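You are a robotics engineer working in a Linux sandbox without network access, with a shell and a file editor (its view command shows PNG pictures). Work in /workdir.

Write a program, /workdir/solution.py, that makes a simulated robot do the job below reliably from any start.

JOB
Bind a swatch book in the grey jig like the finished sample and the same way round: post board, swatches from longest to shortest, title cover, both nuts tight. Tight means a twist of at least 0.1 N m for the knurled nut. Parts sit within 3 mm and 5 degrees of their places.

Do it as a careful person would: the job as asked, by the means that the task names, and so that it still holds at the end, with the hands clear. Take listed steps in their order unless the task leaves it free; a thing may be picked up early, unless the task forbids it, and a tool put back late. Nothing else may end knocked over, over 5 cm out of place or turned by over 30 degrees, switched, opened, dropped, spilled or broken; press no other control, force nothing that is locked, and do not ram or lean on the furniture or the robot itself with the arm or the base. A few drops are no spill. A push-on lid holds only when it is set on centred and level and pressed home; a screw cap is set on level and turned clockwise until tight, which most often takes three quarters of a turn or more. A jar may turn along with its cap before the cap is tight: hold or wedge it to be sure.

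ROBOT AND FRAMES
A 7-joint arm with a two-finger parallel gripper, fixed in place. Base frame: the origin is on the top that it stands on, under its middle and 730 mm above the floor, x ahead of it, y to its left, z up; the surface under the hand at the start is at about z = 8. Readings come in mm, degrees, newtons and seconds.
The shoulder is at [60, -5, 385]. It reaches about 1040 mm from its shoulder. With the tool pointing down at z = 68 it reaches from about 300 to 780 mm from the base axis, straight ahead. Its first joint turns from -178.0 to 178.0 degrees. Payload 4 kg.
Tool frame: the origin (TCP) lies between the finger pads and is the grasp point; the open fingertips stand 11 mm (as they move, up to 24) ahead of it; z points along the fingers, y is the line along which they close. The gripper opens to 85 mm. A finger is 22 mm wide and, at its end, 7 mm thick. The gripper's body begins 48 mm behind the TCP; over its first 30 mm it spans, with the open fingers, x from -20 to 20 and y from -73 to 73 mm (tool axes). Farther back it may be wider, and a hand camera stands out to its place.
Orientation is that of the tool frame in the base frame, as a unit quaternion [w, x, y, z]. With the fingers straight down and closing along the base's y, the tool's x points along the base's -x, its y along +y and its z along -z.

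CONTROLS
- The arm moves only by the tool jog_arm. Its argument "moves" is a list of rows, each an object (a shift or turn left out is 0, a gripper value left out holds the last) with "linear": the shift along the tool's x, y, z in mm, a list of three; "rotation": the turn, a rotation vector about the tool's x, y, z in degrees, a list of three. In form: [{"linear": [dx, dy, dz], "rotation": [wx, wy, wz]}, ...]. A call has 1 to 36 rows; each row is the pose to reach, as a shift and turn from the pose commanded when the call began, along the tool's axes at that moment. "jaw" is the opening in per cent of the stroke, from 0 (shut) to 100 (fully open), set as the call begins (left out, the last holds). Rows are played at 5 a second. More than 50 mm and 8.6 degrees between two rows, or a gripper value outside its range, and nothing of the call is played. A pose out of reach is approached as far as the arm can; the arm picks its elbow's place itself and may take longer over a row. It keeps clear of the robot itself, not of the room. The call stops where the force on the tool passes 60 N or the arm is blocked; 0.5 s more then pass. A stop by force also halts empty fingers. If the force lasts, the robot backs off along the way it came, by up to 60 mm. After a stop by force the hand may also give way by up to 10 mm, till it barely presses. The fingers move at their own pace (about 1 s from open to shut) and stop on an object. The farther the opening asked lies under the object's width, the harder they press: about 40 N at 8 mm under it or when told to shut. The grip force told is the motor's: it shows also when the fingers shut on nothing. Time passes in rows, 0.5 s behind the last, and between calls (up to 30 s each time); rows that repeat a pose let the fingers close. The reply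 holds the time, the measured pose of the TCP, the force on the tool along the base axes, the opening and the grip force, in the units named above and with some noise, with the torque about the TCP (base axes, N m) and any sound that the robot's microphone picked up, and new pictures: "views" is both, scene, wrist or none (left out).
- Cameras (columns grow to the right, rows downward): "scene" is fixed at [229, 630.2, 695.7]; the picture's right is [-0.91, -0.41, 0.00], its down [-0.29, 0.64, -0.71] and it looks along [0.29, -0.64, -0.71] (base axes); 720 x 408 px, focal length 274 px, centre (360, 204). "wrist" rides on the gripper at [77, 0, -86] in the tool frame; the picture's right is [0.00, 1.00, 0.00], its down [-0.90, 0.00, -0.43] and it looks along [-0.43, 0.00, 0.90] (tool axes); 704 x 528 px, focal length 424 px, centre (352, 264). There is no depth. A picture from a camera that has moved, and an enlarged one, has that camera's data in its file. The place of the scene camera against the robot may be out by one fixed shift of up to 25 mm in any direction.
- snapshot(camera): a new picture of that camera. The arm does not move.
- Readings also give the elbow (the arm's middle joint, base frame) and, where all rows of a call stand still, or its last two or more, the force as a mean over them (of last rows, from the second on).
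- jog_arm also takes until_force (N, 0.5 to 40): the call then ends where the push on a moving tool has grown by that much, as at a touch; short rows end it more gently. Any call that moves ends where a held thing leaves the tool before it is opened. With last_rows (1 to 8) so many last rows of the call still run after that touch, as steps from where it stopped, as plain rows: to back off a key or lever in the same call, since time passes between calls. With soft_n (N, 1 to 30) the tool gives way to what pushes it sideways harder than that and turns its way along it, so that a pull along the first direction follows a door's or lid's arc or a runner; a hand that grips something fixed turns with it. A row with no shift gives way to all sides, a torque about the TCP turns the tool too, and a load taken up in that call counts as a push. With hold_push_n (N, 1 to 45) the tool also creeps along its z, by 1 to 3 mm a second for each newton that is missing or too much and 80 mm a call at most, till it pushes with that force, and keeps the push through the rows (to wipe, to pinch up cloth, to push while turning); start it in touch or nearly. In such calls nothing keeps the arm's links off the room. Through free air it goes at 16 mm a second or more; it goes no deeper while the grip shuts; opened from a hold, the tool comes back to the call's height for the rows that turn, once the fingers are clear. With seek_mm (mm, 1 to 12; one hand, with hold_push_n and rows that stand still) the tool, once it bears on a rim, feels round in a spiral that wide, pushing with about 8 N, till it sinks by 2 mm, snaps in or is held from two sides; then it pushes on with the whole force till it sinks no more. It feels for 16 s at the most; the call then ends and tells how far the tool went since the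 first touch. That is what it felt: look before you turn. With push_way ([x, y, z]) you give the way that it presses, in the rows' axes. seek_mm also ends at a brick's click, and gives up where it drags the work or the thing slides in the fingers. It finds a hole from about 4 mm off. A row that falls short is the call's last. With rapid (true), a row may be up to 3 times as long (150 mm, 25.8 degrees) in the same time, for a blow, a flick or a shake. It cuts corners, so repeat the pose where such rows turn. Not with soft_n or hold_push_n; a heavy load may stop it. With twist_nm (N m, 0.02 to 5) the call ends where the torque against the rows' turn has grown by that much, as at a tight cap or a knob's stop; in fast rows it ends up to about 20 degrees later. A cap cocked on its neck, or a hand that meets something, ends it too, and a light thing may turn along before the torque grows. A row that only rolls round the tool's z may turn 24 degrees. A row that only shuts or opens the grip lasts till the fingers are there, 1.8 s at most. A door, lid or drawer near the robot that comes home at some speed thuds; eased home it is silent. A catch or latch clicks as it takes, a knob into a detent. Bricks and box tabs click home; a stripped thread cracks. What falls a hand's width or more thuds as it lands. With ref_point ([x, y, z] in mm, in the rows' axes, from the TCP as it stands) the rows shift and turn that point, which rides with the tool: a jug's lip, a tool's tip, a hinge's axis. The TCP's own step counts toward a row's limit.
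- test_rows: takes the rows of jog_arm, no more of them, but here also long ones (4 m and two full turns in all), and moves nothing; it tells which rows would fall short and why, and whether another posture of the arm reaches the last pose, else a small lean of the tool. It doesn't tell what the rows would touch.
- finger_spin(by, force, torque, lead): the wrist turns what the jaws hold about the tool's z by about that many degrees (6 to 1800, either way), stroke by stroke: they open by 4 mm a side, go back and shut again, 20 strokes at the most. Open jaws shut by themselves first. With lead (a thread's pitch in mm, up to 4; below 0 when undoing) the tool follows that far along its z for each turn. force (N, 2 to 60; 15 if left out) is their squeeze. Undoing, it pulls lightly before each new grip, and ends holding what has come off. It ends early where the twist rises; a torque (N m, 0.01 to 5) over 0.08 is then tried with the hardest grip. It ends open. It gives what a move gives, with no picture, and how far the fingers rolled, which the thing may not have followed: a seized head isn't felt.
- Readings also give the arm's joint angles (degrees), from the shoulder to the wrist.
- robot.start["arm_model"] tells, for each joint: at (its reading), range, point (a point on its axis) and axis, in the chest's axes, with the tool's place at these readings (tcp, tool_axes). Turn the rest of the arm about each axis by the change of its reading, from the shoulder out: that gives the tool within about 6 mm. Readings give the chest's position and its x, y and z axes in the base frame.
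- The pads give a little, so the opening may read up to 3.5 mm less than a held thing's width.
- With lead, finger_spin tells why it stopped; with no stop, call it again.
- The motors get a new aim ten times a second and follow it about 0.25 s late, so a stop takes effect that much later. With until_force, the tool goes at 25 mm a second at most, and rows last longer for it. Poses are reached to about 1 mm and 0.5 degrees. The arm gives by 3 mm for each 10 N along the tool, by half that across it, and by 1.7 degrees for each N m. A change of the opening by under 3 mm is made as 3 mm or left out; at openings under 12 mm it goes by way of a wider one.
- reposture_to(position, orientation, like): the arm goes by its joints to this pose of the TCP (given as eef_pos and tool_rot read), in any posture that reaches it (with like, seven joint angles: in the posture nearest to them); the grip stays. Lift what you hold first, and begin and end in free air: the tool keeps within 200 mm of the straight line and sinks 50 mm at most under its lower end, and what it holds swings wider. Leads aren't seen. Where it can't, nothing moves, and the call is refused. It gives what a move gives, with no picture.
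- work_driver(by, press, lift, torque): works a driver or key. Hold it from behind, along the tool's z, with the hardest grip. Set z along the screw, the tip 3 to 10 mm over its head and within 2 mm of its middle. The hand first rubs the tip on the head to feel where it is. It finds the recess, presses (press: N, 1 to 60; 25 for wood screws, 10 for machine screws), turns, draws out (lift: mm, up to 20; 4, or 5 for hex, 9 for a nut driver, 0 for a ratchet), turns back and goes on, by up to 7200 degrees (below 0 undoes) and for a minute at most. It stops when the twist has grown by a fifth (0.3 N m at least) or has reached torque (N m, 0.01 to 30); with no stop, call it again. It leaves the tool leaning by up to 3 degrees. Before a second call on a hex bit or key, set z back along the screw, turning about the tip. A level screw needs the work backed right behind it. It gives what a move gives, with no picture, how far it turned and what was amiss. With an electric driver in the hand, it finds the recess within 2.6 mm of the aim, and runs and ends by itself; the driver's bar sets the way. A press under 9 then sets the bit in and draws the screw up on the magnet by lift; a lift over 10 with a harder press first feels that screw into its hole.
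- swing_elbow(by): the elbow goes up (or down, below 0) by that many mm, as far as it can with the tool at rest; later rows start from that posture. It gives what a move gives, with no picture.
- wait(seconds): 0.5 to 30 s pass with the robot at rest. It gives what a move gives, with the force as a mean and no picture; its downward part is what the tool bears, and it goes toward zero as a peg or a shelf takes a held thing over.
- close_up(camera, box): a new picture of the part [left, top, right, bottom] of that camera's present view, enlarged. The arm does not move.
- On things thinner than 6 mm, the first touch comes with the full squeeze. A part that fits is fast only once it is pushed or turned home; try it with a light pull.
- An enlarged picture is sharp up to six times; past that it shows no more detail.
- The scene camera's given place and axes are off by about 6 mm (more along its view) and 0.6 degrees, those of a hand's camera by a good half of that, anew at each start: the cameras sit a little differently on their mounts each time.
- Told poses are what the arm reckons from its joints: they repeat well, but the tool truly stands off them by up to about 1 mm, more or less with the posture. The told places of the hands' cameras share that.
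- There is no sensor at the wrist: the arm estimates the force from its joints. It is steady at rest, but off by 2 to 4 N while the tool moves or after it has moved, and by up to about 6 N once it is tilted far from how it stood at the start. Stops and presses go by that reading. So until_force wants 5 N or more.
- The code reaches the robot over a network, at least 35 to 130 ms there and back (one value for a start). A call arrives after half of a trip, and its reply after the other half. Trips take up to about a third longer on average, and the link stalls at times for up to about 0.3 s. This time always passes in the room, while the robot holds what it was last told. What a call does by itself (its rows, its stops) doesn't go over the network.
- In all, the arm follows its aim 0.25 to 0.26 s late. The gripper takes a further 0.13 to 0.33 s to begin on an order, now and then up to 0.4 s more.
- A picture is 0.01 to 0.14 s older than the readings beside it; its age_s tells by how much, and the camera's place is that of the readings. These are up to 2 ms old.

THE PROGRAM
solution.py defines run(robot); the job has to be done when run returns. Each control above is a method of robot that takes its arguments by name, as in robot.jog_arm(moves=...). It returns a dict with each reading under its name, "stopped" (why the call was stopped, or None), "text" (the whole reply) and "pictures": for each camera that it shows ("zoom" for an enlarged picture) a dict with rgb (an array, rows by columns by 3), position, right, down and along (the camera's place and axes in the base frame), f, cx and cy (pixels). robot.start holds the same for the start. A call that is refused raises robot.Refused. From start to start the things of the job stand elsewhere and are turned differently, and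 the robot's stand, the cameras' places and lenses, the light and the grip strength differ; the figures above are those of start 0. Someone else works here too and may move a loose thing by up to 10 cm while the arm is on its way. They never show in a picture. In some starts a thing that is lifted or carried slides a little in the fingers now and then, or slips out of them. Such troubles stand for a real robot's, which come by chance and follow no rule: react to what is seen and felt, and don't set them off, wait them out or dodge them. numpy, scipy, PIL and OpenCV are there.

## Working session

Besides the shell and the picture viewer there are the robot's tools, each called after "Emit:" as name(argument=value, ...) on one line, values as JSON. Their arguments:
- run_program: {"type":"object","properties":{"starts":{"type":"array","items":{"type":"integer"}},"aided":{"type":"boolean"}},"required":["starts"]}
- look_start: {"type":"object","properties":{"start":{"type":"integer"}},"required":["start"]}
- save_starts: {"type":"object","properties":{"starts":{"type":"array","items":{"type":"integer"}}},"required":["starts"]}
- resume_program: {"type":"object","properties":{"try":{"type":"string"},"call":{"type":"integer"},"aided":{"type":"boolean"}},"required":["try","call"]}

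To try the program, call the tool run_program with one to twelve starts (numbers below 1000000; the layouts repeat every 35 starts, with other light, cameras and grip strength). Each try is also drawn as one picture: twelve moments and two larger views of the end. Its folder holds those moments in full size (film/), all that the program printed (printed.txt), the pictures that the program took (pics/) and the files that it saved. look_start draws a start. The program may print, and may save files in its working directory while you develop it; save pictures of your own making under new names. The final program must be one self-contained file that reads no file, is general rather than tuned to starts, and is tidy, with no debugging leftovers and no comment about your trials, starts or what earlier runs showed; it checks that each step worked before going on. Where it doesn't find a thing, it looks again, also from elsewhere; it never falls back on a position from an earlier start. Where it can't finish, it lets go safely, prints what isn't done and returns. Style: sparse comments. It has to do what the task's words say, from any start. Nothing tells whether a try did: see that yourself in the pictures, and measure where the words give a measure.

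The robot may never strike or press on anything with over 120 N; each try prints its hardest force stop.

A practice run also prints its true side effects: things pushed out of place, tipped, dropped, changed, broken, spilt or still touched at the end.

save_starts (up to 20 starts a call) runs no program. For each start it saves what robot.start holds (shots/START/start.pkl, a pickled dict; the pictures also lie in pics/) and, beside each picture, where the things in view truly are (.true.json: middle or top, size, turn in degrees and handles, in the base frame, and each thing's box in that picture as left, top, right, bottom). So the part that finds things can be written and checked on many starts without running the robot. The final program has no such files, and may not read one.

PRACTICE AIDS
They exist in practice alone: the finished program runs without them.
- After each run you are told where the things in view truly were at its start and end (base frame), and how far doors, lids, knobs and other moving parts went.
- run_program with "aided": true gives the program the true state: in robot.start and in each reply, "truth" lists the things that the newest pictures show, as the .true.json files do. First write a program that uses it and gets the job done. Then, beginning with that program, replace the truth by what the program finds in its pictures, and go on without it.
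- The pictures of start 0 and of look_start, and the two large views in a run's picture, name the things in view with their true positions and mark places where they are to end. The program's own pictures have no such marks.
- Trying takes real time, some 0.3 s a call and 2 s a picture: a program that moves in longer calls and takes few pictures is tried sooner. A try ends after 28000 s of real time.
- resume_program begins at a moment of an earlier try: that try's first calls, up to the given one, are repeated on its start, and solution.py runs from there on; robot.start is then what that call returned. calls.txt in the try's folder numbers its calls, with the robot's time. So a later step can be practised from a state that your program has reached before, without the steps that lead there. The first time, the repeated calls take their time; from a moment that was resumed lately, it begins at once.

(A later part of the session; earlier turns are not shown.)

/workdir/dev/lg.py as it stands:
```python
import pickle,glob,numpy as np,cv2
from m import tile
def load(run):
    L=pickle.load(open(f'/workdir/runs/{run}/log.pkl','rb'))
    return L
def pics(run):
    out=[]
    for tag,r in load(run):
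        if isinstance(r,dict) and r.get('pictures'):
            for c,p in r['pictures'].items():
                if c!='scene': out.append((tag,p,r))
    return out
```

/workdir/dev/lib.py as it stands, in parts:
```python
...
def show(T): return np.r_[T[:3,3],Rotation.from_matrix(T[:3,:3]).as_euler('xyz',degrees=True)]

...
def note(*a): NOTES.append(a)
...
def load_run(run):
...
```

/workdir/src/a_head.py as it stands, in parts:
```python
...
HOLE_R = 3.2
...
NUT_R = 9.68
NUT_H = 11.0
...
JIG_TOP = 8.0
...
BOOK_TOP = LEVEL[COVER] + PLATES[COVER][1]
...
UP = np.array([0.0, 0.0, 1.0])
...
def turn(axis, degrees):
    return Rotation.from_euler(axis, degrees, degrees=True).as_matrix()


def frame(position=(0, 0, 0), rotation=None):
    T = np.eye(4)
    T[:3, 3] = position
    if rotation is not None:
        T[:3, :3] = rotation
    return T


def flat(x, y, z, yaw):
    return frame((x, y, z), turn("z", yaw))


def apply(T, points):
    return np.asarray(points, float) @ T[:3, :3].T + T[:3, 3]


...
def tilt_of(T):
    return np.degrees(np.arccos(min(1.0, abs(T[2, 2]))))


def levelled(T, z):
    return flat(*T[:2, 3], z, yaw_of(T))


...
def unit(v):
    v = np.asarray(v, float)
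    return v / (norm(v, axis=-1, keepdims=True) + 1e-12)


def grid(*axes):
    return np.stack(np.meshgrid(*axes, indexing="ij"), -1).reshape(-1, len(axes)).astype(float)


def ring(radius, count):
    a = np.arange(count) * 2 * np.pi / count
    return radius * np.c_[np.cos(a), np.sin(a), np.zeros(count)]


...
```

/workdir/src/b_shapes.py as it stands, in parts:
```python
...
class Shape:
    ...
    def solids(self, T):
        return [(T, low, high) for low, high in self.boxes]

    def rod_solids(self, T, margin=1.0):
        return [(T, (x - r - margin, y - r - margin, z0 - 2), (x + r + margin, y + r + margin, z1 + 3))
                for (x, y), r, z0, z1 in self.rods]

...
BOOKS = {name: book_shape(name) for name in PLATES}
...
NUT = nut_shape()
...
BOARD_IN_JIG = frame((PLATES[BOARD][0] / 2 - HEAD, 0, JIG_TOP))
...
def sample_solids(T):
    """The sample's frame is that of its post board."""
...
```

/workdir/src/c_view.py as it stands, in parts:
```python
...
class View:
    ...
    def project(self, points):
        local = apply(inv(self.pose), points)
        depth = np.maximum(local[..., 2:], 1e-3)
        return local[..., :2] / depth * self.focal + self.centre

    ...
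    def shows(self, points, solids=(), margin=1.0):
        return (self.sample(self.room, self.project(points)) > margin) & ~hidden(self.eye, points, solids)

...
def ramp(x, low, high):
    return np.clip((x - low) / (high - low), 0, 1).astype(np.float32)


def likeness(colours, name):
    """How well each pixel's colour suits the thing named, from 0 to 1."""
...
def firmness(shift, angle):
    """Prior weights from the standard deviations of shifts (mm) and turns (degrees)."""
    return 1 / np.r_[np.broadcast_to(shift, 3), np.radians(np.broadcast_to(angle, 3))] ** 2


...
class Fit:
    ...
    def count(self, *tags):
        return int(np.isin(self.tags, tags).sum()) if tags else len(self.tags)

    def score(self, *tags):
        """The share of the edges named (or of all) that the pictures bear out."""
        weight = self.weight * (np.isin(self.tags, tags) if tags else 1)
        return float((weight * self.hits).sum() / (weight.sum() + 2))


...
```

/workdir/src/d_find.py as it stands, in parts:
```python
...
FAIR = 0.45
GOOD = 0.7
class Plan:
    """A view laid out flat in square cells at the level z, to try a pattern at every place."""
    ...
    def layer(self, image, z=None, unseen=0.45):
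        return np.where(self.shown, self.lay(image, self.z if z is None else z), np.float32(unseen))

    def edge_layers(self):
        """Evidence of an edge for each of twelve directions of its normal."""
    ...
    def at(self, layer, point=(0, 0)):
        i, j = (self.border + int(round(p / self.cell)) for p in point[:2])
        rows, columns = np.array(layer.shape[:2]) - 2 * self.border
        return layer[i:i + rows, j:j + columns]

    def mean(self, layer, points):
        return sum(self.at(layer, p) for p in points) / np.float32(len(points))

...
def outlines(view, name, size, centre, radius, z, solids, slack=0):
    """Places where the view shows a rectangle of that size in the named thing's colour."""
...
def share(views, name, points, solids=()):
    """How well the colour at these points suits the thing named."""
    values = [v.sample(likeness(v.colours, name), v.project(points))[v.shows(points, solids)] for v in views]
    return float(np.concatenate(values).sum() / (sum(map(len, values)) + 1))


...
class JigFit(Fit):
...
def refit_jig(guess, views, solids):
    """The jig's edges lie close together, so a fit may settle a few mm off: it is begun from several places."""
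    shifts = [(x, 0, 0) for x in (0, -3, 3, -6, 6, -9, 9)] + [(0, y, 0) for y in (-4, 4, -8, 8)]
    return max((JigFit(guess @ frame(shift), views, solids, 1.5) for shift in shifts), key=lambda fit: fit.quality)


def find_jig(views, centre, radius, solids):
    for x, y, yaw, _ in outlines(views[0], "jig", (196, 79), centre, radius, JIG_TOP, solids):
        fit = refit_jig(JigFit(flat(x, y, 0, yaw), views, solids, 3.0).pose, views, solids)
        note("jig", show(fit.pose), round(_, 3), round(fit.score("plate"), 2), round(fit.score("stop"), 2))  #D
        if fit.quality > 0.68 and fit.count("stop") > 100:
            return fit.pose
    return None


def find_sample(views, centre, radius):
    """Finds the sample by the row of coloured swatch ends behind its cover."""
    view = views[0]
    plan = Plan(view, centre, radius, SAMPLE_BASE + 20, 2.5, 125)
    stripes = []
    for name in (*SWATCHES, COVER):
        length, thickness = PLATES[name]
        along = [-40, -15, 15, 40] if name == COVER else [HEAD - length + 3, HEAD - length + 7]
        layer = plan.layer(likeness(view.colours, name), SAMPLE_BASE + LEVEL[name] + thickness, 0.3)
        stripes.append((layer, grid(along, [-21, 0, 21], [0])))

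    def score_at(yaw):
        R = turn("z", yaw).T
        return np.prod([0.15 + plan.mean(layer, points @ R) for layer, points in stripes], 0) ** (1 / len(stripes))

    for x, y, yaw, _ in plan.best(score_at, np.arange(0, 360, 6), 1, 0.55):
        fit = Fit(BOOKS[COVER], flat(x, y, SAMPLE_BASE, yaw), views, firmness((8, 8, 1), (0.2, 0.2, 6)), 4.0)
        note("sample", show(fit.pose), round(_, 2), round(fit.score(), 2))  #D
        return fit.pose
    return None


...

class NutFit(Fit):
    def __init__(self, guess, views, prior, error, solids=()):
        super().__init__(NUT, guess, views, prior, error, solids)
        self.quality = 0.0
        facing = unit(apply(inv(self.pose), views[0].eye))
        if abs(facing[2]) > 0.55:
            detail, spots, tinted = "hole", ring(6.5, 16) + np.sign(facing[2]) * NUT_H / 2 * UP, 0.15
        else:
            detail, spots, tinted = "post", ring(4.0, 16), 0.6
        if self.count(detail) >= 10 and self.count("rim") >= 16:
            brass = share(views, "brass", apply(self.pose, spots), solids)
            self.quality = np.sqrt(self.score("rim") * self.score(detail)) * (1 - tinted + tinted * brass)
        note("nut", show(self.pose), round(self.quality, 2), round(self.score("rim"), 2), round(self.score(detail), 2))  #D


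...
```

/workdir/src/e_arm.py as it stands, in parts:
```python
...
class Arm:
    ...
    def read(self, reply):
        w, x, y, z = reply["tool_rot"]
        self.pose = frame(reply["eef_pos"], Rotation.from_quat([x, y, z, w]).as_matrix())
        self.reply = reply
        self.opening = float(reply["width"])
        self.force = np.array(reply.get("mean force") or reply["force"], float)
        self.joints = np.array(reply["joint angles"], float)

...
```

View /tmp/m.png

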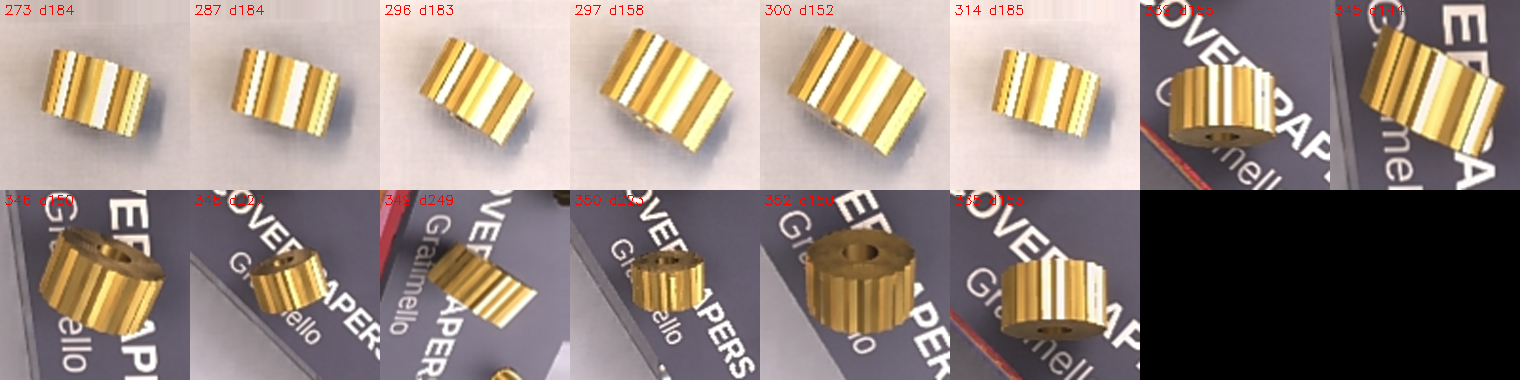

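```bash
cd /workdir && cat > dev/ed.py <<'E'
def sub(f,a,b,n=1):
    f='/workdir/src/'+f; s=open(f).read(); assert s.count(a)>=1,(f,a)
    assert n==0 or s.count(a)==n,(f,a,s.count(a)); open(f,'w').write(s.replace(a,b))
def span(f,a,b,new):
    f='/workdir/src/'+f; s=open(f).read(); i=s.index(a); j=s.index(b,i) if b else len(s); open(f,'w').write(s[:i]+new+s[j:])
E
cp -r src src_v2 && cd dev && python3 - <<'E'
from ed import *
span('d_find.py','def find_jig(','def find_sample(','''def find_jig(views, centre, radius, solids):
    best, pose = 0.55, None
    for x, y, yaw, _ in outlines(views[0], "jig", (196, 79), centre, radius, JIG_TOP, solids):
        if best < GOOD:
            fit = refit_jig(JigFit(flat(x, y, 0, yaw), views, solids, 3.0).pose, views, solids)
            note("jig", show(fit.pose), round(_, 3), round(fit.score("plate"), 2), round(fit.score("stop"), 2))  #D
            if fit.quality > best and fit.count("stop") > 100:
                best, pose = fit.quality, fit.pose
    return pose


''')
span('d_find.py','class NutFit(',None,'''UPRIGHT = firmness((6, 6, 0.6), 0.1)
ON_SIDE = firmness((0.6, 6, 6), (12, 0.1, 0.1))
LEANING = firmness(6, (15, 15, 0.1))


def knurling(view, T):
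    """How clearly the side of a nut at T shows ridges along its axis, from 0 to 1."""
    eye = apply(inv(T), view.eye)
    arc = ring(NUT_R, 90)
    arc = arc[(int(np.degrees(np.arctan2(eye[1], eye[0])) / 4) + np.arange(-13, 14)) % 90]
    light = view.sample(view.signal[..., 0], view.project(apply(T, arc[:, None] + grid([0], [0], range(-3, 4)))))
    across, along = (abs(np.diff(light, axis=k)).mean() for k in (0, 1))
    return float(ramp(across / (along + 1), 0.7, 1.8))


class NutFit(Fit):
    def __init__(self, guess, views, prior, error, solids=()):
        super().__init__(NUT, guess, views, prior, error, solids)
        self.quality = 0.0
        facing = unit(apply(inv(self.pose), views[0].eye))[2]
        if abs(facing) > 0.55:
            face = apply(self.pose, ring(6.5, 16) + np.sign(facing) * NUT_H / 2 * UP)
            detail, surface = "hole", 0.85 + 0.15 * share(views, "brass", face, solids)
        else:
            brass = share(views, "brass", apply(self.pose, ring(7.0, 24)), solids)
            detail, surface = "post", ramp(brass, 0.0, 0.5) * (0.4 + 0.6 * knurling(views[0], self.pose))
        if self.count(detail) >= 10 and self.count("rim") >= 16:
            self.quality = np.sqrt(self.score("rim") * self.score(detail)) * surface
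        if self.quality > 0.4: note("nut", show(self.pose), round(self.quality, 2), round(self.score("rim"), 2), round(self.score(detail), 2), round(surface, 2))  #D


def refit_nut(guess, view, firm, loose, solids=()):
    best = NutFit(guess, [view], firm, 1.5, solids)
    for error in (1.5, 3.0, 5.0):
        if best.quality < 0.85:
            fit = NutFit(guess, [view], loose, error, solids)
            best = fit if fit.quality > max(best.quality + 0.06, FAIR) else best
    return best


def refit_loose_nut(guess, view, solids=()):
    if tilt_of(guess) < 70:
        return refit_nut(guess, view, UPRIGHT, LEANING, solids)
    # A fit may lock onto a ridge, and the nut may have rolled.
    fits = [NutFit(guess @ frame((0, y, 0)), [view], ON_SIDE, 1.5, solids) for y in (0, -2, 2, -4, 4, -7, 7)]
    return max(fits, key=lambda fit: fit.quality)


def find_nuts(view, centre, radius, solids, level=0.0, leaning=False):
    """Fits of the nuts that lie face up at that level."""
    plan = Plan(view, centre, radius, level + NUT_H, 1.0, 16, solids)
    edges = [cv2.dilate(layer, np.ones((1 + 2 * leaning,) * 2)) for layer in plan.edge_layers()]
    light = plan.layer(view.colours[2], unseen=0.0)
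    brass = plan.layer(cv2.dilate(likeness(view.colours, "brass"), np.ones((3, 3))), unseen=0.0)

    def round_edge(size):
        return sum(plan.at(edges[k % 12], p) for k, p in enumerate(ring(size, 24))) / 24

    def score_at(_):
        face = plan.mean(light, ring(6.5, 12))
        darker = ramp((face - plan.mean(light, ring(1.2, 4))) / (face + 0.02), 0.0, 0.3)
        tint = np.maximum(plan.mean(brass, ring(6.5, 12)), 0.7 * ramp(face, 0.85, 1.0))
        return round_edge(NUT_R) * round_edge(HOLE_R + 0.3) ** 0.5 * darker ** 0.5 * tint

    found = []
    for x, y, _, _ in plan.best(score_at, [0], 6, 0.2):
        leans = [turn("z", yaw) @ turn("y", 25) for yaw in range(0, 360, 60)] if leaning else [np.eye(3)]
        fits = [NutFit(frame((x, y, level + NUT_H), R) @ frame(-NUT_H / 2 * UP), [view],
                       LEANING if leaning else UPRIGHT, 1.5, solids) for R in leans]
        found.append(max(fits, key=lambda fit: fit.quality))
    return [fit for fit in found if fit.quality > (0.65 if leaning else 0.55)]


def find_tipped_nuts(view, centre, radius, solids, level=0.0):
    """Fits of the nuts that lie on their side at that level."""
    plan = Plan(view, centre, radius, level + NUT_R, 1.5, 20, solids)
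    brass = likeness(view.colours, "brass")
    light = view.signal[..., 0]
    ridged = ramp(cv2.blur(abs(light - cv2.GaussianBlur(light, (0, 0), 1.5)), (5, 5)), 2.0, 7.0)
    brass, ridged = plan.layer(brass, unseen=0.0), plan.layer(ridged, unseen=0.0)
    inside = np.vstack([ring(2.0, 4), ring(5.0, 10)])

    def score_at(_):
        return plan.mean(brass, inside) * plan.mean(ridged, inside) * (1 - 0.8 * plan.mean(brass, ring(17, 16)))

    found = []
    for x, y, _, _ in plan.best(score_at, [0], 5, 0.2, 16.0):
        fits = [NutFit(frame((x, y, level + NUT_R), turn("z", yaw) @ turn("y", 90)), [view], ON_SIDE, 2.5, solids)
                for yaw in range(0, 180, 15)]
        found.append(refit_loose_nut(max(fits, key=lambda fit: fit.quality).pose, view, solids))
    return [fit for fit in found if fit.quality > 0.55]


''')
E
cat > t_tip.py <<'E'
from lib import *
def say(*a): print('##',*a)
# every wrist picture of the nut stage: what the finders report against the truth
for run in sys.argv[1:]:
    run,rng=run.split(':'); a,b,st=map(int,rng.split('-'))
    P,view,jig,sample,log=load_run(run); book=levelled(jig,0)@BOARD_IN_JIG
    for n in [n for n in sorted(P) if a<=n<=b][::st]:
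        v=view(n); truth=[(np.array(t['centre']),t.get('tilt')) for t in P[n]['truth'] if t['name']=='knurled nut' and v.shows(np.array([t['centre']],float))[0]]
        fixed=sample_solids(sample); bs=BOOKS[COVER].solids(book)+BOOKS[COVER].rod_solids(book)
        t=time.time(); out=[]
        for tag,f in (('T',lambda *a: find_tipped_nuts(*a)),('L',lambda *a: find_nuts(*a,leaning=True))):
            fits=f(v,v.eye*(1,1,0),1.1*v.eye[2],fixed+bs,0.0)+f(v,book[:3,3],50,fixed,JIG_TOP+BOOK_TOP)
            for fit in fits:
                d=min([norm(fit.pose[:3,3]-c) for c,_ in truth]+[999])
                out.append('%s%s q%.2f d%.0f t%.0f'%(tag,'' if d<6 else ' FALSE'+str(np.round(fit.pose[:3,3])),fit.quality,d,tilt_of(fit.pose)))
        print(n,'eye %.0f'%v.eye[2],[(list(map(int,c)),t) for c,t in truth if t not in(0,180)],out,'%.1fs'%(time.time()-t))
E
python3 t_tip.py 016_start20:272-392-2 016_start17:339-500-4
```

```text
272 eye 194 [] [] 2.1s
275 eye 218 [] ['L q0.93 d1 t0'] 1.7s
286 eye 193 [] [] 1.9s
289 eye 218 [] ['L q0.92 d1 t0'] 1.8s
296 eye 190 [([632, 71, 10], 90)] ['T q0.87 d1 t90'] 2.0s
300 eye 159 [([632, 71, 10], 90)] ['T q0.89 d1 t90', 'L q0.79 d3 t3'] 1.2s
314 eye 194 [([632, 71, 10], 90)] ['T q0.89 d0 t90', 'T FALSE[466.  83.  55.] q0.55 d86 t90', 'T FALSE[467. 101.  55.] q0.57 d88 t90', 'L q0.93 d1 t1'] 2.7s
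317 eye 254 [] [] 1.5s
324 eye 194 [] [] 0.1s
327 eye 189 [] ['T FALSE[468.  97.  56.] q0.59 d999 t90', 'T FALSE[461.  82.  55.] q0.58 d999 t90'] 2.6s
332 eye 194 [] [] 0.1s
335 eye 234 [] [] 1.5s
338 eye 187 [] [] 0.1s
345 eye 194 [] ['L q0.93 d1 t2'] 1.3s
348 eye 246 [] [] 1.7s
357 eye 195 [] [] 0.1s
360 eye 240 [] ['T FALSE[433. 312.  10.] q0.56 d999 t90'] 1.7s
367 eye 194 [] [] 0.1s
370 eye 189 [] ['T FALSE[468.  86.  56.] q0.63 d84 t90', 'T FALSE[464.  97.  55.] q0.61 d90 t90', 'L q0.92 d1 t0'] 2.7s
375 eye 194 [] [] 0.1s
378 eye 162 [] ['T FALSE[477. 100.  55.] q0.58 d78 t90', 'L q0.90 d1 t1'] 2.5s
385 eye 194 [] [] 0.1s
388 eye 160 [] ['L q0.90 d1 t1'] 2.4s
339 eye 204 [([524, 106, 55], 90)] ['T q0.92 d1 t90', 'L q0.93 d1 t1'] 2.1s
349 eye 230 [([525, 101, 55], 90)] ['T FALSE[434. 309.  10.] q0.60 d231 t90', 'T FALSE[541. 257.  10.] q0.59 d163 t90', 'T q0.89 d0 t90'] 2.8s
373 eye 196 [([519, 106, 55], 90)] ['T q0.83 d1 t90'] 1.7s
379 eye 169 [([519, 106, 55], 90)] ['T q0.87 d1 t90'] 1.0s
389 eye 260 [([519, 106, 55], 90)] ['T q0.83 d1 t90', 'L q0.86 d2 t2'] 2.9s
418 eye 205 [([520, 103, 55], 90)] ['T q0.87 d1 t90', 'L q0.93 d1 t1'] 2.1s
470 eye 204 [([520, 104, 55], 90)] ['T q0.80 d1 t90', 'L q0.93 d1 t1'] 2.0s
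486 eye 170 [] ['L q0.93 d2 t0', 'L q0.88 d1 t1'] 2.4s
494 eye 169 [] ['L q0.92 d1 t1', 'L q0.88 d1 t1'] 2.7s
```

```bash
cd /workdir && wc -l src/*.py && cat src/a_head.py src/b_shapes.py src/c_view.py
```

```text
  185 src/a_head.py
  169 src/b_shapes.py
  245 src/c_view.py
  311 src/d_find.py
  154 src/e_arm.py
  195 src/f_bench.py
  581 src/g_job.py
 1840 total
"""Binds the swatch book: post board into the jig, swatches, title cover, two nuts.

Lengths are in mm and angles in degrees. A flat part's frame lies on its underside, midway
between its holes or posts, with x towards the bound end (the head). A nut's frame lies in its
middle, with z along its hole. A grip is the tool's pose in the frame of the thing held.
"""
import cv2
import numpy as np
from numpy.linalg import inv, norm
from scipy.spatial.transform import Rotation

WIDTH = 54.0
HEAD = 47.0
PINS = np.array([[31.0, -15.0], [-31.0, -15.0]])
HOLE_R = 3.2
POST_R = 3.0
POST_TOP = 46.0
NUT_R = 9.68
NUT_H = 11.0
REST_TOP = 8.0
JIG_TOP = 8.0
SAMPLE_BASE = 25.0

# Length and thickness, in the order of binding.
PLATES = {
    "post board": (174.0, 3.0),
    "purple swatch": (164.0, 4.5),
    "blue swatch": (154.0, 4.5),
    "green swatch": (144.0, 4.5),
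    "yellow swatch": (134.0, 4.5),
    "orange swatch": (124.0, 4.5),
    "pink swatch": (114.0, 4.5),
    "red swatch": (104.0, 4.5),
    "title cover": (94.0, 3.0),
}
BOARD, *SWATCHES, COVER = PLATES
LEVEL = dict(zip(PLATES, np.cumsum([0.0] + [t for _, t in PLATES.values()])))
BOOK_TOP = LEVEL[COVER] + PLATES[COVER][1]
# Hue, its spread, and the least saturation that is left in full sun.
COLOURS = {
    "purple swatch": (-88, 25, 0.2),
    "blue swatch": (-143, 22, 0.25),
    "green swatch": (134, 28, 0.2),
    "yellow swatch": (65, 22, 0.0),
    "orange swatch": (45, 22, 0.12),
    "pink swatch": (-35, 30, 0.0),
    "red swatch": (-3, 15, 0.35),
}
UP = np.array([0.0, 0.0, 1.0])


class Trouble(Exception):
    """A step did not work."""


# ---------------------------------------------------------------- geometry

def turn(axis, degrees):
    return Rotation.from_euler(axis, degrees, degrees=True).as_matrix()


def frame(position=(0, 0, 0), rotation=None):
    T = np.eye(4)
    T[:3, 3] = position
    if rotation is not None:
        T[:3, :3] = rotation
    return T


def flat(x, y, z, yaw):
    return frame((x, y, z), turn("z", yaw))


def apply(T, points):
    return np.asarray(points, float) @ T[:3, :3].T + T[:3, 3]


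def nudged(T, step):
    """T shifted and turned (radians) along its own axes."""
    return T @ frame(step[:3], Rotation.from_rotvec(step[3:]).as_matrix())


def offset(A, B):
    """The step that takes A to B."""
    D = inv(A) @ B
    return np.r_[D[:3, 3], Rotation.from_matrix(D[:3, :3]).as_rotvec()]


def apart(A, B):
    step = offset(A, B)
    return norm(step[:3]), np.degrees(norm(step[3:]))


def yaw_of(T):
    return np.degrees(np.arctan2(T[1, 0], T[0, 0]))


def tilt_of(T):
    return np.degrees(np.arccos(min(1.0, abs(T[2, 2]))))


def levelled(T, z):
    return flat(*T[:2, 3], z, yaw_of(T))


def wrap(degrees):
    return (degrees + 180.0) % 360.0 - 180.0


def unit(v):
    v = np.asarray(v, float)
    return v / (norm(v, axis=-1, keepdims=True) + 1e-12)


def grid(*axes):
    return np.stack(np.meshgrid(*axes, indexing="ij"), -1).reshape(-1, len(axes)).astype(float)


def ring(radius, count):
    a = np.arange(count) * 2 * np.pi / count
    return radius * np.c_[np.cos(a), np.sin(a), np.zeros(count)]


def cheapest(options, surcharge):
    """The best of the (cost, thing) options, once the slow, never negative surcharge is added."""
    best = (np.inf, None)
    for cost, thing in sorted(options, key=lambda option: option[0]):
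        if cost >= best[0]:
            break
        cost += surcharge(thing)
        best = (cost, thing) if cost < best[0] else best
    return best


def tip_ahead(opening):
    """How far the fingertips stand ahead of the TCP."""
    return np.sqrt(57.0 ** 2 - (opening / 2 - 6) ** 2) - 33.0


def finger_boxes(opening):
    """Boxes in the tool frame that enclose the finger on the +y side."""
    y, z = opening / 2, tip_ahead(opening)
    return [((-11, y, z - 38), (11, y + 7.5, z)),
            ((-11, y + 5, z - 38), (11, y + 16, z - 12)),
            ((-18, y + 2, z - 62), (18, y + 25, z - 38)),
            ((-19, y - 3, z - 85), (19, y + 30, z - 55)),
            ((-14, y + 20, z - 95), (14, y + 45, z - 48)),
            ((-14, y + 20, z - 100), (14, 85, z - 62))]


def hand_points(opening):
    """Points on the lower side of the fingers, the gripper's body and the camera."""
    boxes = [(low, high, 4.0) for low, high in finger_boxes(opening)[:2]]
    boxes += [(low, high, 8.0) for low, high in finger_boxes(opening)[2:4]]
    boxes += [((-20, 0, -78), (20, opening / 2 + 30, -48), 8.0), ((-62, 0, -130), (45, 45, -80), 14.0),
              ((60, 0, -125), (105, 20, -82), 14.0)]
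    points = np.vstack([grid(*[np.linspace(a, b, int((b - a) / step) + 2) for a, b in zip(low[:2], high[:2])],
                             np.linspace(high[2] - 3 * step, high[2], 3)) for low, high, step in boxes])
    return np.vstack([points, points * (1, -1, 1)])


def clearance(points, solids):
    """The least distance from the points to the boxes, each given as (frame, low, high)."""
    least = 1e3
    for T, low, high in solids:
        local = apply(inv(T), points)
        gap = np.maximum(np.asarray(low) - local, local - high)
        least = min(least, (norm(np.maximum(gap, 0), axis=1) + np.minimum(gap.max(1), 0)).min())
    return least


def hidden(eye, points, solids):
    """Which points lie behind one of the boxes."""
    out = np.zeros(len(points), bool)
    for T, low, high in solids:
        back = inv(T)
        start = apply(back, points)
        way = apply(back, eye) - start
        way[abs(way) < 1e-9] = 1e-9
        a, b = (np.asarray(low) - start) / way, (np.asarray(high) - start) / way
        enter, leave = np.minimum(a, b).max(1), np.maximum(a, b).min(1)
        out |= (leave > enter) & (leave > 0) & (enter < 1)
    return out


# ---------------------------------------------------------------- shapes

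class Shape:
    """A rigid thing's edges: sample points, each with its tangent and its two faces.

    A face is given as its normal times its extent away from the edge.
    """

    def __init__(self):
        self.rows = np.zeros((0, 12))
        self.tags = np.zeros(0, "U8")
        self.rods = []
        self.boxes = []

    def add(self, tag, *columns):
        rows = np.hstack(np.broadcast_arrays(*[np.asarray(c, float) for c in columns]))
        self.rows = np.vstack([self.rows, rows])
        self.tags = np.r_[self.tags, [tag] * len(rows)]

    def line(self, tag, a, b, face, other, step=3.0, inset=2.5):
        a, b = np.array(a, float), np.array(b, float)
        length = norm(b - a)
        t = np.linspace(inset, length - inset, max(2, int(length / step))) / length
        self.add(tag, a + t[:, None] * (b - a), unit(b - a), face, other)

    def circle(self, tag, centre, radius, count, face, other):
        """Faces are given as (outward, upward) parts."""
        out = ring(1.0, count)
        self.add(tag, np.asarray(centre) + radius * out, np.cross(UP, out),
                 face[0] * out + face[1] * UP, other[0] * out + other[1] * UP)

    def slab(self, x0, x1, half, z0, z1, tag=None):
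        sides = [("head", (x1, -half), (x1, half), (1, 0, 0), 2.0),
                 ("tail", (x0, -half), (x0, half), (-1, 0, 0), 2.0),
                 ("left", (x0, half), (x1, half), (0, 1, 0), 3.0),
                 ("right", (x0, -half), (x1, -half), (0, -1, 0), 3.0)]
        for name, a, b, out, step in sides:
            for z, face in ((z1, 40 * UP), (z0, -40 * UP)):
                self.line(tag or name, (*a, z), (*b, z), face, (z1 - z0) * np.array(out), step)
        self.boxes.append(((x0 + 0.3, 0.3 - half, z0 + 0.3), (x1 - 0.3, half - 0.3, z1 - 0.3)))

    def posts(self, foot):
        for x, y in PINS:
            self.rods.append(((x, y), POST_R, foot + 2, POST_TOP - 2.5))
            self.circle("post", (x, y, POST_TOP - 1.8), POST_R, 24, (0.43, 0.25), (0.5, 0))
            self.circle("post", (x, y, POST_TOP), 2.0, 16, (0, 4), (0.43, 0.25))

    def solids(self, T):
        return [(T, low, high) for low, high in self.boxes]

    def rod_solids(self, T, margin=1.0):
        return [(T, (x - r - margin, y - r - margin, z0 - 2), (x + r + margin, y + r + margin, z1 + 3))
                for (x, y), r, z0, z1 in self.rods]

    def seen_from(self, eye, focal):
        """Points, tangents, weights and tags of the edges that show from eye."""
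        points, tangents = self.rows[:, :3], self.rows[:, 3:6]
        ray = eye - points
        scale = focal / (ray ** 2).sum(1)
        widths = np.c_[(ray * self.rows[:, 6:9]).sum(1), (ray * self.rows[:, 9:]).sum(1)] * scale[:, None]
        narrow, wide = widths.min(1), widths.max(1)
        # An edge is blurred by the next one where the face between them is a few pixels wide.
        weight = np.where(narrow <= 0, np.where(wide > 2.5, 1.0, 0.4) * (wide > 0), 0.5 * (narrow > 3.0))
        tags = self.tags
        behind = hidden(eye, points, self.rod_solids(np.eye(4)))
        weight[behind & (tags != "post") & (tags != "rim") & (tags != "hole")] = 0
        for centre, radius, z0, z1 in self.rods:
            way = eye[:2] - centre
            if norm(way) < 2 * radius:
                continue
            count = int(min(14, (z1 - z0) * norm(way) * focal / norm(eye - (*centre, z1)) ** 2 / 2))
            for side in (1, -1):
                angle = np.arctan2(way[1], way[0]) + side * np.arccos(radius / norm(way))
                foot = np.asarray(centre) + radius * np.array([np.cos(angle), np.sin(angle)])
                points = np.vstack([points, np.c_[np.tile(foot, (count, 1)), np.linspace(z0, z1, count)]])
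                tangents = np.vstack([tangents, np.tile(UP, (count, 1))])
                weight = np.r_[weight, np.ones(count)]
                tags = np.r_[tags, np.full(count, "post")]
        keep = weight > 0
        keep[keep] = ~hidden(eye, points[keep], self.solids(np.eye(4)))
        return points[keep], tangents[keep], weight[keep], tags[keep]


def plate_shape(name):
    length, thickness = PLATES[name]
    shape = Shape()
    shape.slab(HEAD - length, HEAD, WIDTH / 2, 0, thickness)
    if name == BOARD:
        shape.posts(thickness)
    else:
        for x, y in PINS:
            shape.circle("hole", (x, y, thickness), HOLE_R, 16, (0, 10), (0, -1))
    return shape


def book_shape(top):
    """The book as far as it is stacked, up to and including the plate named."""
    shape = Shape()
    for name, (length, thickness) in PLATES.items():
        shape.slab(HEAD - length, HEAD, WIDTH / 2, LEVEL[name], LEVEL[name] + thickness,
                   None if name == top else "below")
        if name == top:
            shape.posts(LEVEL[name] + thickness)
            return shape


def nut_shape():
    shape = Shape()
    for side in (1, -1):
        shape.circle("rim", (0, 0, side * NUT_H / 2), NUT_R, 48, (0, 6 * side), (NUT_H, 0))
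        shape.circle("hole", (0, 0, side * NUT_H / 2), HOLE_R, 32, (0, 6 * side), (0, 0))
    shape.rods.append(((0, 0), NUT_R + 0.2, 1 - NUT_H / 2, NUT_H / 2 - 1))
    return shape


def posts_shape(top):
    shape = Shape()
    shape.posts(LEVEL[top] + PLATES[top][1])
    return shape


def jig_shape():
    """The jig's frame lies on the table under its middle."""
    shape = Shape()
    shape.slab(-98, 98, 39.3, 0, JIG_TOP, "plate")
    stops = [(flat(0, 0, 0, yaw), 87.2, 20.0) for yaw in (0, 180)]
    stops += [(flat(x, 0, 0, yaw), 27.3, 9.0) for x in (-75.8, 75.8) for yaw in (90, -90)]
    for T, inner, half in stops:
        section = np.array([(inner, JIG_TOP), (inner, 10.6), (inner + 3.2, 14.8),
                            (inner + 8.4, 14.8), (inner + 8.4, JIG_TOP)])
        sides = np.diff(section, axis=0)
        faces = np.c_[-sides[:, 1], np.zeros(4), sides[:, 0]]
        stop = Shape()
        for k in (1, 2, 3):
            x, z = section[k]
            stop.line("stop", (x, -half, z), (x, half, z), faces[k - 1], faces[k], 2.0, 1.0)
        for y in (-half, half):
            for k in (1, 2):
                a, b = section[k], section[k + 1]
                stop.line("stop", (a[0], y, a[1]), (b[0], y, b[1]), 18 * unit(faces[k]),
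                          (0, 6 * np.sign(y), 0), 1.5, 1.0)
        shape.add("stop", apply(T, stop.rows[:, :3]),
                  *[stop.rows[:, k:k + 3] @ T[:3, :3].T for k in (3, 6, 9)])
        corners = apply(T, [(inner + 3.5, 0.3 - half, JIG_TOP), (inner + 8.1, half - 0.3, 14.5)])
        shape.boxes.append((corners.min(0), corners.max(0)))
    return shape


SHAPES = {name: plate_shape(name) for name in PLATES}
BOOKS = {name: book_shape(name) for name in PLATES}
POSTS = {name: posts_shape(name) for name in PLATES}
NUT = nut_shape()
JIG = jig_shape()
BOARD_IN_JIG = frame((PLATES[BOARD][0] / 2 - HEAD, 0, JIG_TOP))
TABLE = (np.eye(4), (-2e3, -2e3, -100), (2e3, 2e3, 0))


def nut_solid(T):
    return T, (-10, -10, -NUT_H / 2), (10, 10, NUT_H / 2)


def sample_solids(T):
    """The sample's frame is that of its post board."""
    return [(T, (-143, -45, -SAMPLE_BASE), (63, 45, 1)),
            (T, (-130, -30, 0), (50, 30, 22)),
            (T, (-92, -30, 0), (50, 30, BOOK_TOP + 1)),
            (T, (-44, -28, 0), (44, -2, BOOK_TOP + NUT_H + 2))]


# ---------------------------------------------------------------- pictures and edge fitting

def camera_frame(picture):
    u, _, vt = np.linalg.svd(np.column_stack([picture[k] for k in ("right", "down", "along")]))
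    return frame(picture["position"], u @ vt)


class Camera:
    """Where the hand's camera sits: as told in the tool frame, and the correction to that."""

    def __init__(self, told):
        self.told = told
        self.correction = np.eye(4)
        self.calibrated = False


class View:
    def __init__(self, picture, opening, camera):
        self.camera = camera
        self.opening = opening
        self.told = camera_frame(picture)
        self.focal = float(picture["f"])
        self.centre = np.array([picture["cx"], picture["cy"]]) - 0.5
        self.rgb = np.asarray(picture["rgb"], np.float32)[..., :3]
        r, g, b = np.moveaxis(self.rgb, 2, 0)
        self.signal = np.dstack([(r + g + b) / 3, r - g, (r + g) / 2 - b])
        smooth = cv2.blur(self.signal, (1, 3))
        self.noise = max(0.8, float(np.median(norm(np.diff(smooth[::3], axis=1), axis=2))))
        self.mask_fingers()
        self.colours = self.measure_colours()

    @property
    def pose(self):
        return self.told @ self.camera.correction

    @property
    def tool(self):
        return self.told @ inv(self.camera.told)

    @property
    def eye(self):
        return self.pose[:3, 3]

    def project(self, points):
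        local = apply(inv(self.pose), points)
        depth = np.maximum(local[..., 2:], 1e-3)
        return local[..., :2] / depth * self.focal + self.centre

    def silhouette(self, solids, margin=0.0):
        covered = np.zeros(self.rgb.shape[:2], np.uint8)
        for T, low, high in solids:
            corners = apply(T, grid(*zip(np.array(low) - margin, np.array(high) + margin)))
            if apply(inv(self.pose), corners)[:, 2].min() > 1:
                hull = cv2.convexHull(np.clip(self.project(corners), -3e4, 3e4).astype(np.int32))
                cv2.fillConvexPoly(covered, hull, 1)
        return covered

    def clear_of(self, solids):
        return ((self.room > 1) & (self.silhouette(solids) == 0)).astype(np.float32)

    def mask_fingers(self):
        fingers = [(self.tool @ flat(0, 0, 0, yaw), *box) for box in finger_boxes(self.opening) for yaw in (0, 180)]
        blocked = self.silhouette(fingers, 1.0 if self.camera.calibrated else 5.0)
        blocked[:2] = blocked[-2:] = blocked[:, :2] = blocked[:, -2:] = 1
        self.room = cv2.distanceTransform(1 - blocked, cv2.DIST_L2, 3)

    def sample(self, image, pixels, smooth=cv2.INTER_LINEAR):
        pixels = np.clip(pixels, -100, 5000).astype(np.float32)
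        shape = pixels.shape[:-1]
        if pixels.size == 0:
            return np.zeros(shape + image.shape[2:], np.float32)
        if pixels.ndim != 3:
            pixels = pixels.reshape(1, -1, 2)
        return cv2.remap(image, pixels, None, smooth).reshape(shape + image.shape[2:])

    def shows(self, points, solids=(), margin=1.0):
        return (self.sample(self.room, self.project(points)) > margin) & ~hidden(self.eye, points, solids)

    def measure_colours(self):
        """Hue, saturation and brightness, measured against the table's grey."""
        pixels = self.rgb[::4, ::4][self.room[::4, ::4] > 0]
        high, mean = pixels.max(1), pixels.mean(1) + 1
        grey = (high - pixels.min(1) < 0.25 * mean) & (high < 250)
        white, level = np.ones(3), 200.0
        if grey.sum() > 50:
            grey &= mean >= np.median(mean[grey])
            white, level = np.median(pixels[grey] / mean[grey, None], 0), np.median(mean[grey])
        # Burnt-out pixels have to stay white.
        c = np.minimum(cv2.GaussianBlur(self.rgb, (0, 0), 0.7) / white, 255 / white.max()).astype(np.float32)
        high = c.max(2) + 1e-3
        hue = np.degrees(np.arctan2(0.866 * (c[..., 1] - c[..., 2]), c[..., 0] - c[..., 1:].mean(2)))
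        return hue, (high - c.min(2)) / high, high / np.float32(level)


def ramp(x, low, high):
    return np.clip((x - low) / (high - low), 0, 1).astype(np.float32)


def likeness(colours, name):
    """How well each pixel's colour suits the thing named, from 0 to 1."""
    hue, saturation, value = colours
    if name in (BOARD, COVER):
        return ramp(value, 0.95, 0.7) * ramp(saturation, 0.45, 0.3)
    if name == "jig":
        return ramp(saturation, 0.2, 0.1) * ramp(value, 0.35, 0.5)
    if name in ("brass", "wood"):
        least = 0.3 if name == "brass" else 0.15
        return ramp(abs(wrap(hue - 42)), 30, 18) * ramp(saturation, least, least + 0.12)
    centre, spread, least = COLOURS[name]
    match = ramp(abs(wrap(hue - centre)), spread + 12, spread - 5)
    if least:
        return match * ramp(saturation, 0.6 * least, 1.2 * least)
    if name == "pink swatch":
        match *= ramp(saturation, 0.5, 0.35)
    pale = ramp(saturation, 0.12, 0.06)
    return np.maximum(match * (1 - pale), 0.8 * pale * ramp(value, 0.8, 0.95))


class Edges:
    """The picture's edges near where a shape at T would have its own."""

    def __init__(self, view, shape, T, reach, solids=()):
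        local, tangents, weight, tags = shape.seen_from(apply(inv(T), view.eye), view.focal)
        points = apply(T, local)
        keep = view.shows(points, solids, 2.5)
        local, points, self.weight, self.tags = local[keep], points[keep], weight[keep], tags[keep]
        self.view, self.local = view, local
        self.pixels = view.project(points)
        along = unit(view.project(points + 0.1 * tangents[keep] @ T[:3, :3].T) - self.pixels)
        self.normals = along[:, ::-1] * (-1, 1)
        steps = np.arange(-reach - 1.5, reach + 1.51, 0.5)
        line = self.pixels[:, None] + steps[:, None] * self.normals[:, None]
        profile = sum(view.sample(view.signal, line + k * along[:, None], cv2.INTER_CUBIC)
                      for k in (-1, 0, 1)) / 3
        slope = norm(profile[:, 2:] - profile[:, :-2], axis=2)
        a, b, c = slope[:, :-2], slope[:, 1:-1], slope[:, 2:]
        peak = (b >= a) & (b > c) & (view.sample(view.room, line[:, 2:-2]) > 1.5)
        shift = steps[2:-2] + 0.25 * np.clip((a - c) / np.minimum(a - 2 * b + c, -1e-6), -1, 1)
        strength = peak * b ** 2 / (b ** 2 + (3.5 * view.noise) ** 2)
        strength *= (b / (b.max(1, initial=0, keepdims=True) + 1e-6)) ** 0.5
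        best = np.argsort(-strength, axis=1)[:, :4]
        self.shift = np.take_along_axis(shift, best, 1)
        self.strength = np.take_along_axis(strength, best, 1)

    def misses(self, T):
        moved = self.view.project(apply(T, self.local)) - self.pixels
        return self.shift - (moved * self.normals).sum(1)[:, None]

    def equations(self, T, spread):
        """Weights, wanted pixel shifts, and their slopes for steps of the thing and of the camera."""
        misses = self.misses(T)
        pull = self.strength * np.exp(-0.5 * (misses / spread) ** 2)
        total = pull.sum(1)
        wanted = (pull * misses).sum(1) / (total + 1e-9)
        relative = inv(self.view.pose) @ T
        seen = apply(relative, self.local)
        depth = seen[:, 2:]
        slope = np.c_[self.normals, -(self.normals * seen[:, :2]).sum(1, keepdims=True) / depth]
        slope *= self.view.focal / depth
        own = slope @ relative[:3, :3]
        weight = self.weight * total / (total + 0.15) / (0.5 + spread ** 2)
        return (weight, wanted, np.c_[own, np.cross(self.local, own)],
                -np.c_[slope, np.cross(seen, slope)])

    def support(self, T, within):
        return (self.strength * (abs(self.misses(T)) < within)).max(1, initial=0)


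def firmness(shift, angle):
    """Prior weights from the standard deviations of shifts (mm) and turns (degrees)."""
    return 1 / np.r_[np.broadcast_to(shift, 3), np.radians(np.broadcast_to(angle, 3))] ** 2


def spreads(first):
    return np.geomspace(first, 0.6, max(2, int(np.ceil(np.log(first / 0.6) / np.log(1.6))) + 1))


class Fit:
    """The pose at which a shape's edges best agree with the views, starting from guess."""

    def __init__(self, shape, guess, views, prior, error=3.0, solids=(), anchor=None):
        anchor = guess if anchor is None else anchor
        T = guess
        scales = [v.focal / max(norm(v.eye - T[:3, 3]), 50) for v in views]
        for spread in spreads(max(0.8, error * max(scales))):
            own = [max(0.6, spread * s / max(scales)) for s in scales]
            edges = [Edges(v, shape, T, 2 * s + 0.5, solids) for v, s in zip(views, own)]
            for _ in range(4):
                matrix, vector = np.diag(prior), prior * offset(T, anchor)
                for e, s in zip(edges, own):
                    weight, wanted, slopes, _ = e.equations(T, s)
                    matrix += slopes.T @ (slopes * weight[:, None])
                    vector += slopes.T @ (weight * wanted)
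                T = nudged(T, np.linalg.solve(matrix, vector))
        self.pose = T
        self.hits = np.concatenate([e.support(T, max(0.9, 0.3 * s)) for e, s in zip(edges, scales)])
        self.tags = np.concatenate([e.tags for e in edges])
        self.weight = np.concatenate([e.weight for e in edges])

    def count(self, *tags):
        return int(np.isin(self.tags, tags).sum()) if tags else len(self.tags)

    def score(self, *tags):
        """The share of the edges named (or of all) that the pictures bear out."""
        weight = self.weight * (np.isin(self.tags, tags) if tags else 1)
        return float((weight * self.hits).sum() / (weight.sum() + 2))


def calibrate(camera, sightings, solids):
    """Adjusts the camera's correction so that the sightings (name, view, pose) of resting plates agree.

    Returns the share of their edges that then fit.
    """
    views = list(dict.fromkeys(view for _, view, _ in sightings))
    poses = {name: flat(*T[:2, 3], REST_TOP, yaw_of(T)) for name, _, T in sightings}
    names, anchors, told = list(poses), dict(poses), [v.told for v in views]
    prior = np.concatenate([firmness((4, 4, 5), 0.5)] + [firmness((30, 30, 0.25), (0.3, 0.15, 20))] * len(names)
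                           + [firmness(0.15, 0.03)] * len(views))
    edges = [Edges(view, SHAPES[name], T, 1.5, solids) for name, view, T in sightings]
    for spread in [*spreads(25.0), 0.6]:
        if spread < 1:
            edges = [Edges(view, SHAPES[name], poses[name], 2 * spread + 0.5, solids) for name, view, _ in sightings]
        for _ in range(3):
            back = [offset(camera.correction, np.eye(4))] + [offset(poses[n], anchors[n]) for n in names]
            back += [offset(v.told, T) for v, T in zip(views, told)]
            matrix, vector = np.diag(prior), prior * np.concatenate(back)
            for (name, view, _), e in zip(sightings, edges):
                weight, wanted, own, eye = e.equations(poses[name], spread)
                slopes = np.c_[eye, own, eye]
                blocks = (0, 1 + names.index(name), 1 + len(names) + views.index(view))
                index = np.concatenate([np.arange(6 * k, 6 * k + 6) for k in blocks])
                matrix[np.ix_(index, index)] += slopes.T @ (slopes * weight[:, None])
                vector[index] += slopes.T @ (weight * wanted)
            steps = np.linalg.solve(matrix, vector).reshape(-1, 6)
            camera.correction = nudged(camera.correction, steps[0])
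            for name, step in zip(names, steps[1:]):
                poses[name] = nudged(poses[name], step)
            for view, step in zip(views, steps[1 + len(names):]):
                view.told = nudged(view.told, step)
    agreement = np.concatenate([e.support(poses[s[0]], 0.9) for s, e in zip(sightings, edges)]).mean()
    for view, T in zip(views, told):
        view.told = T
    return float(agreement)
```

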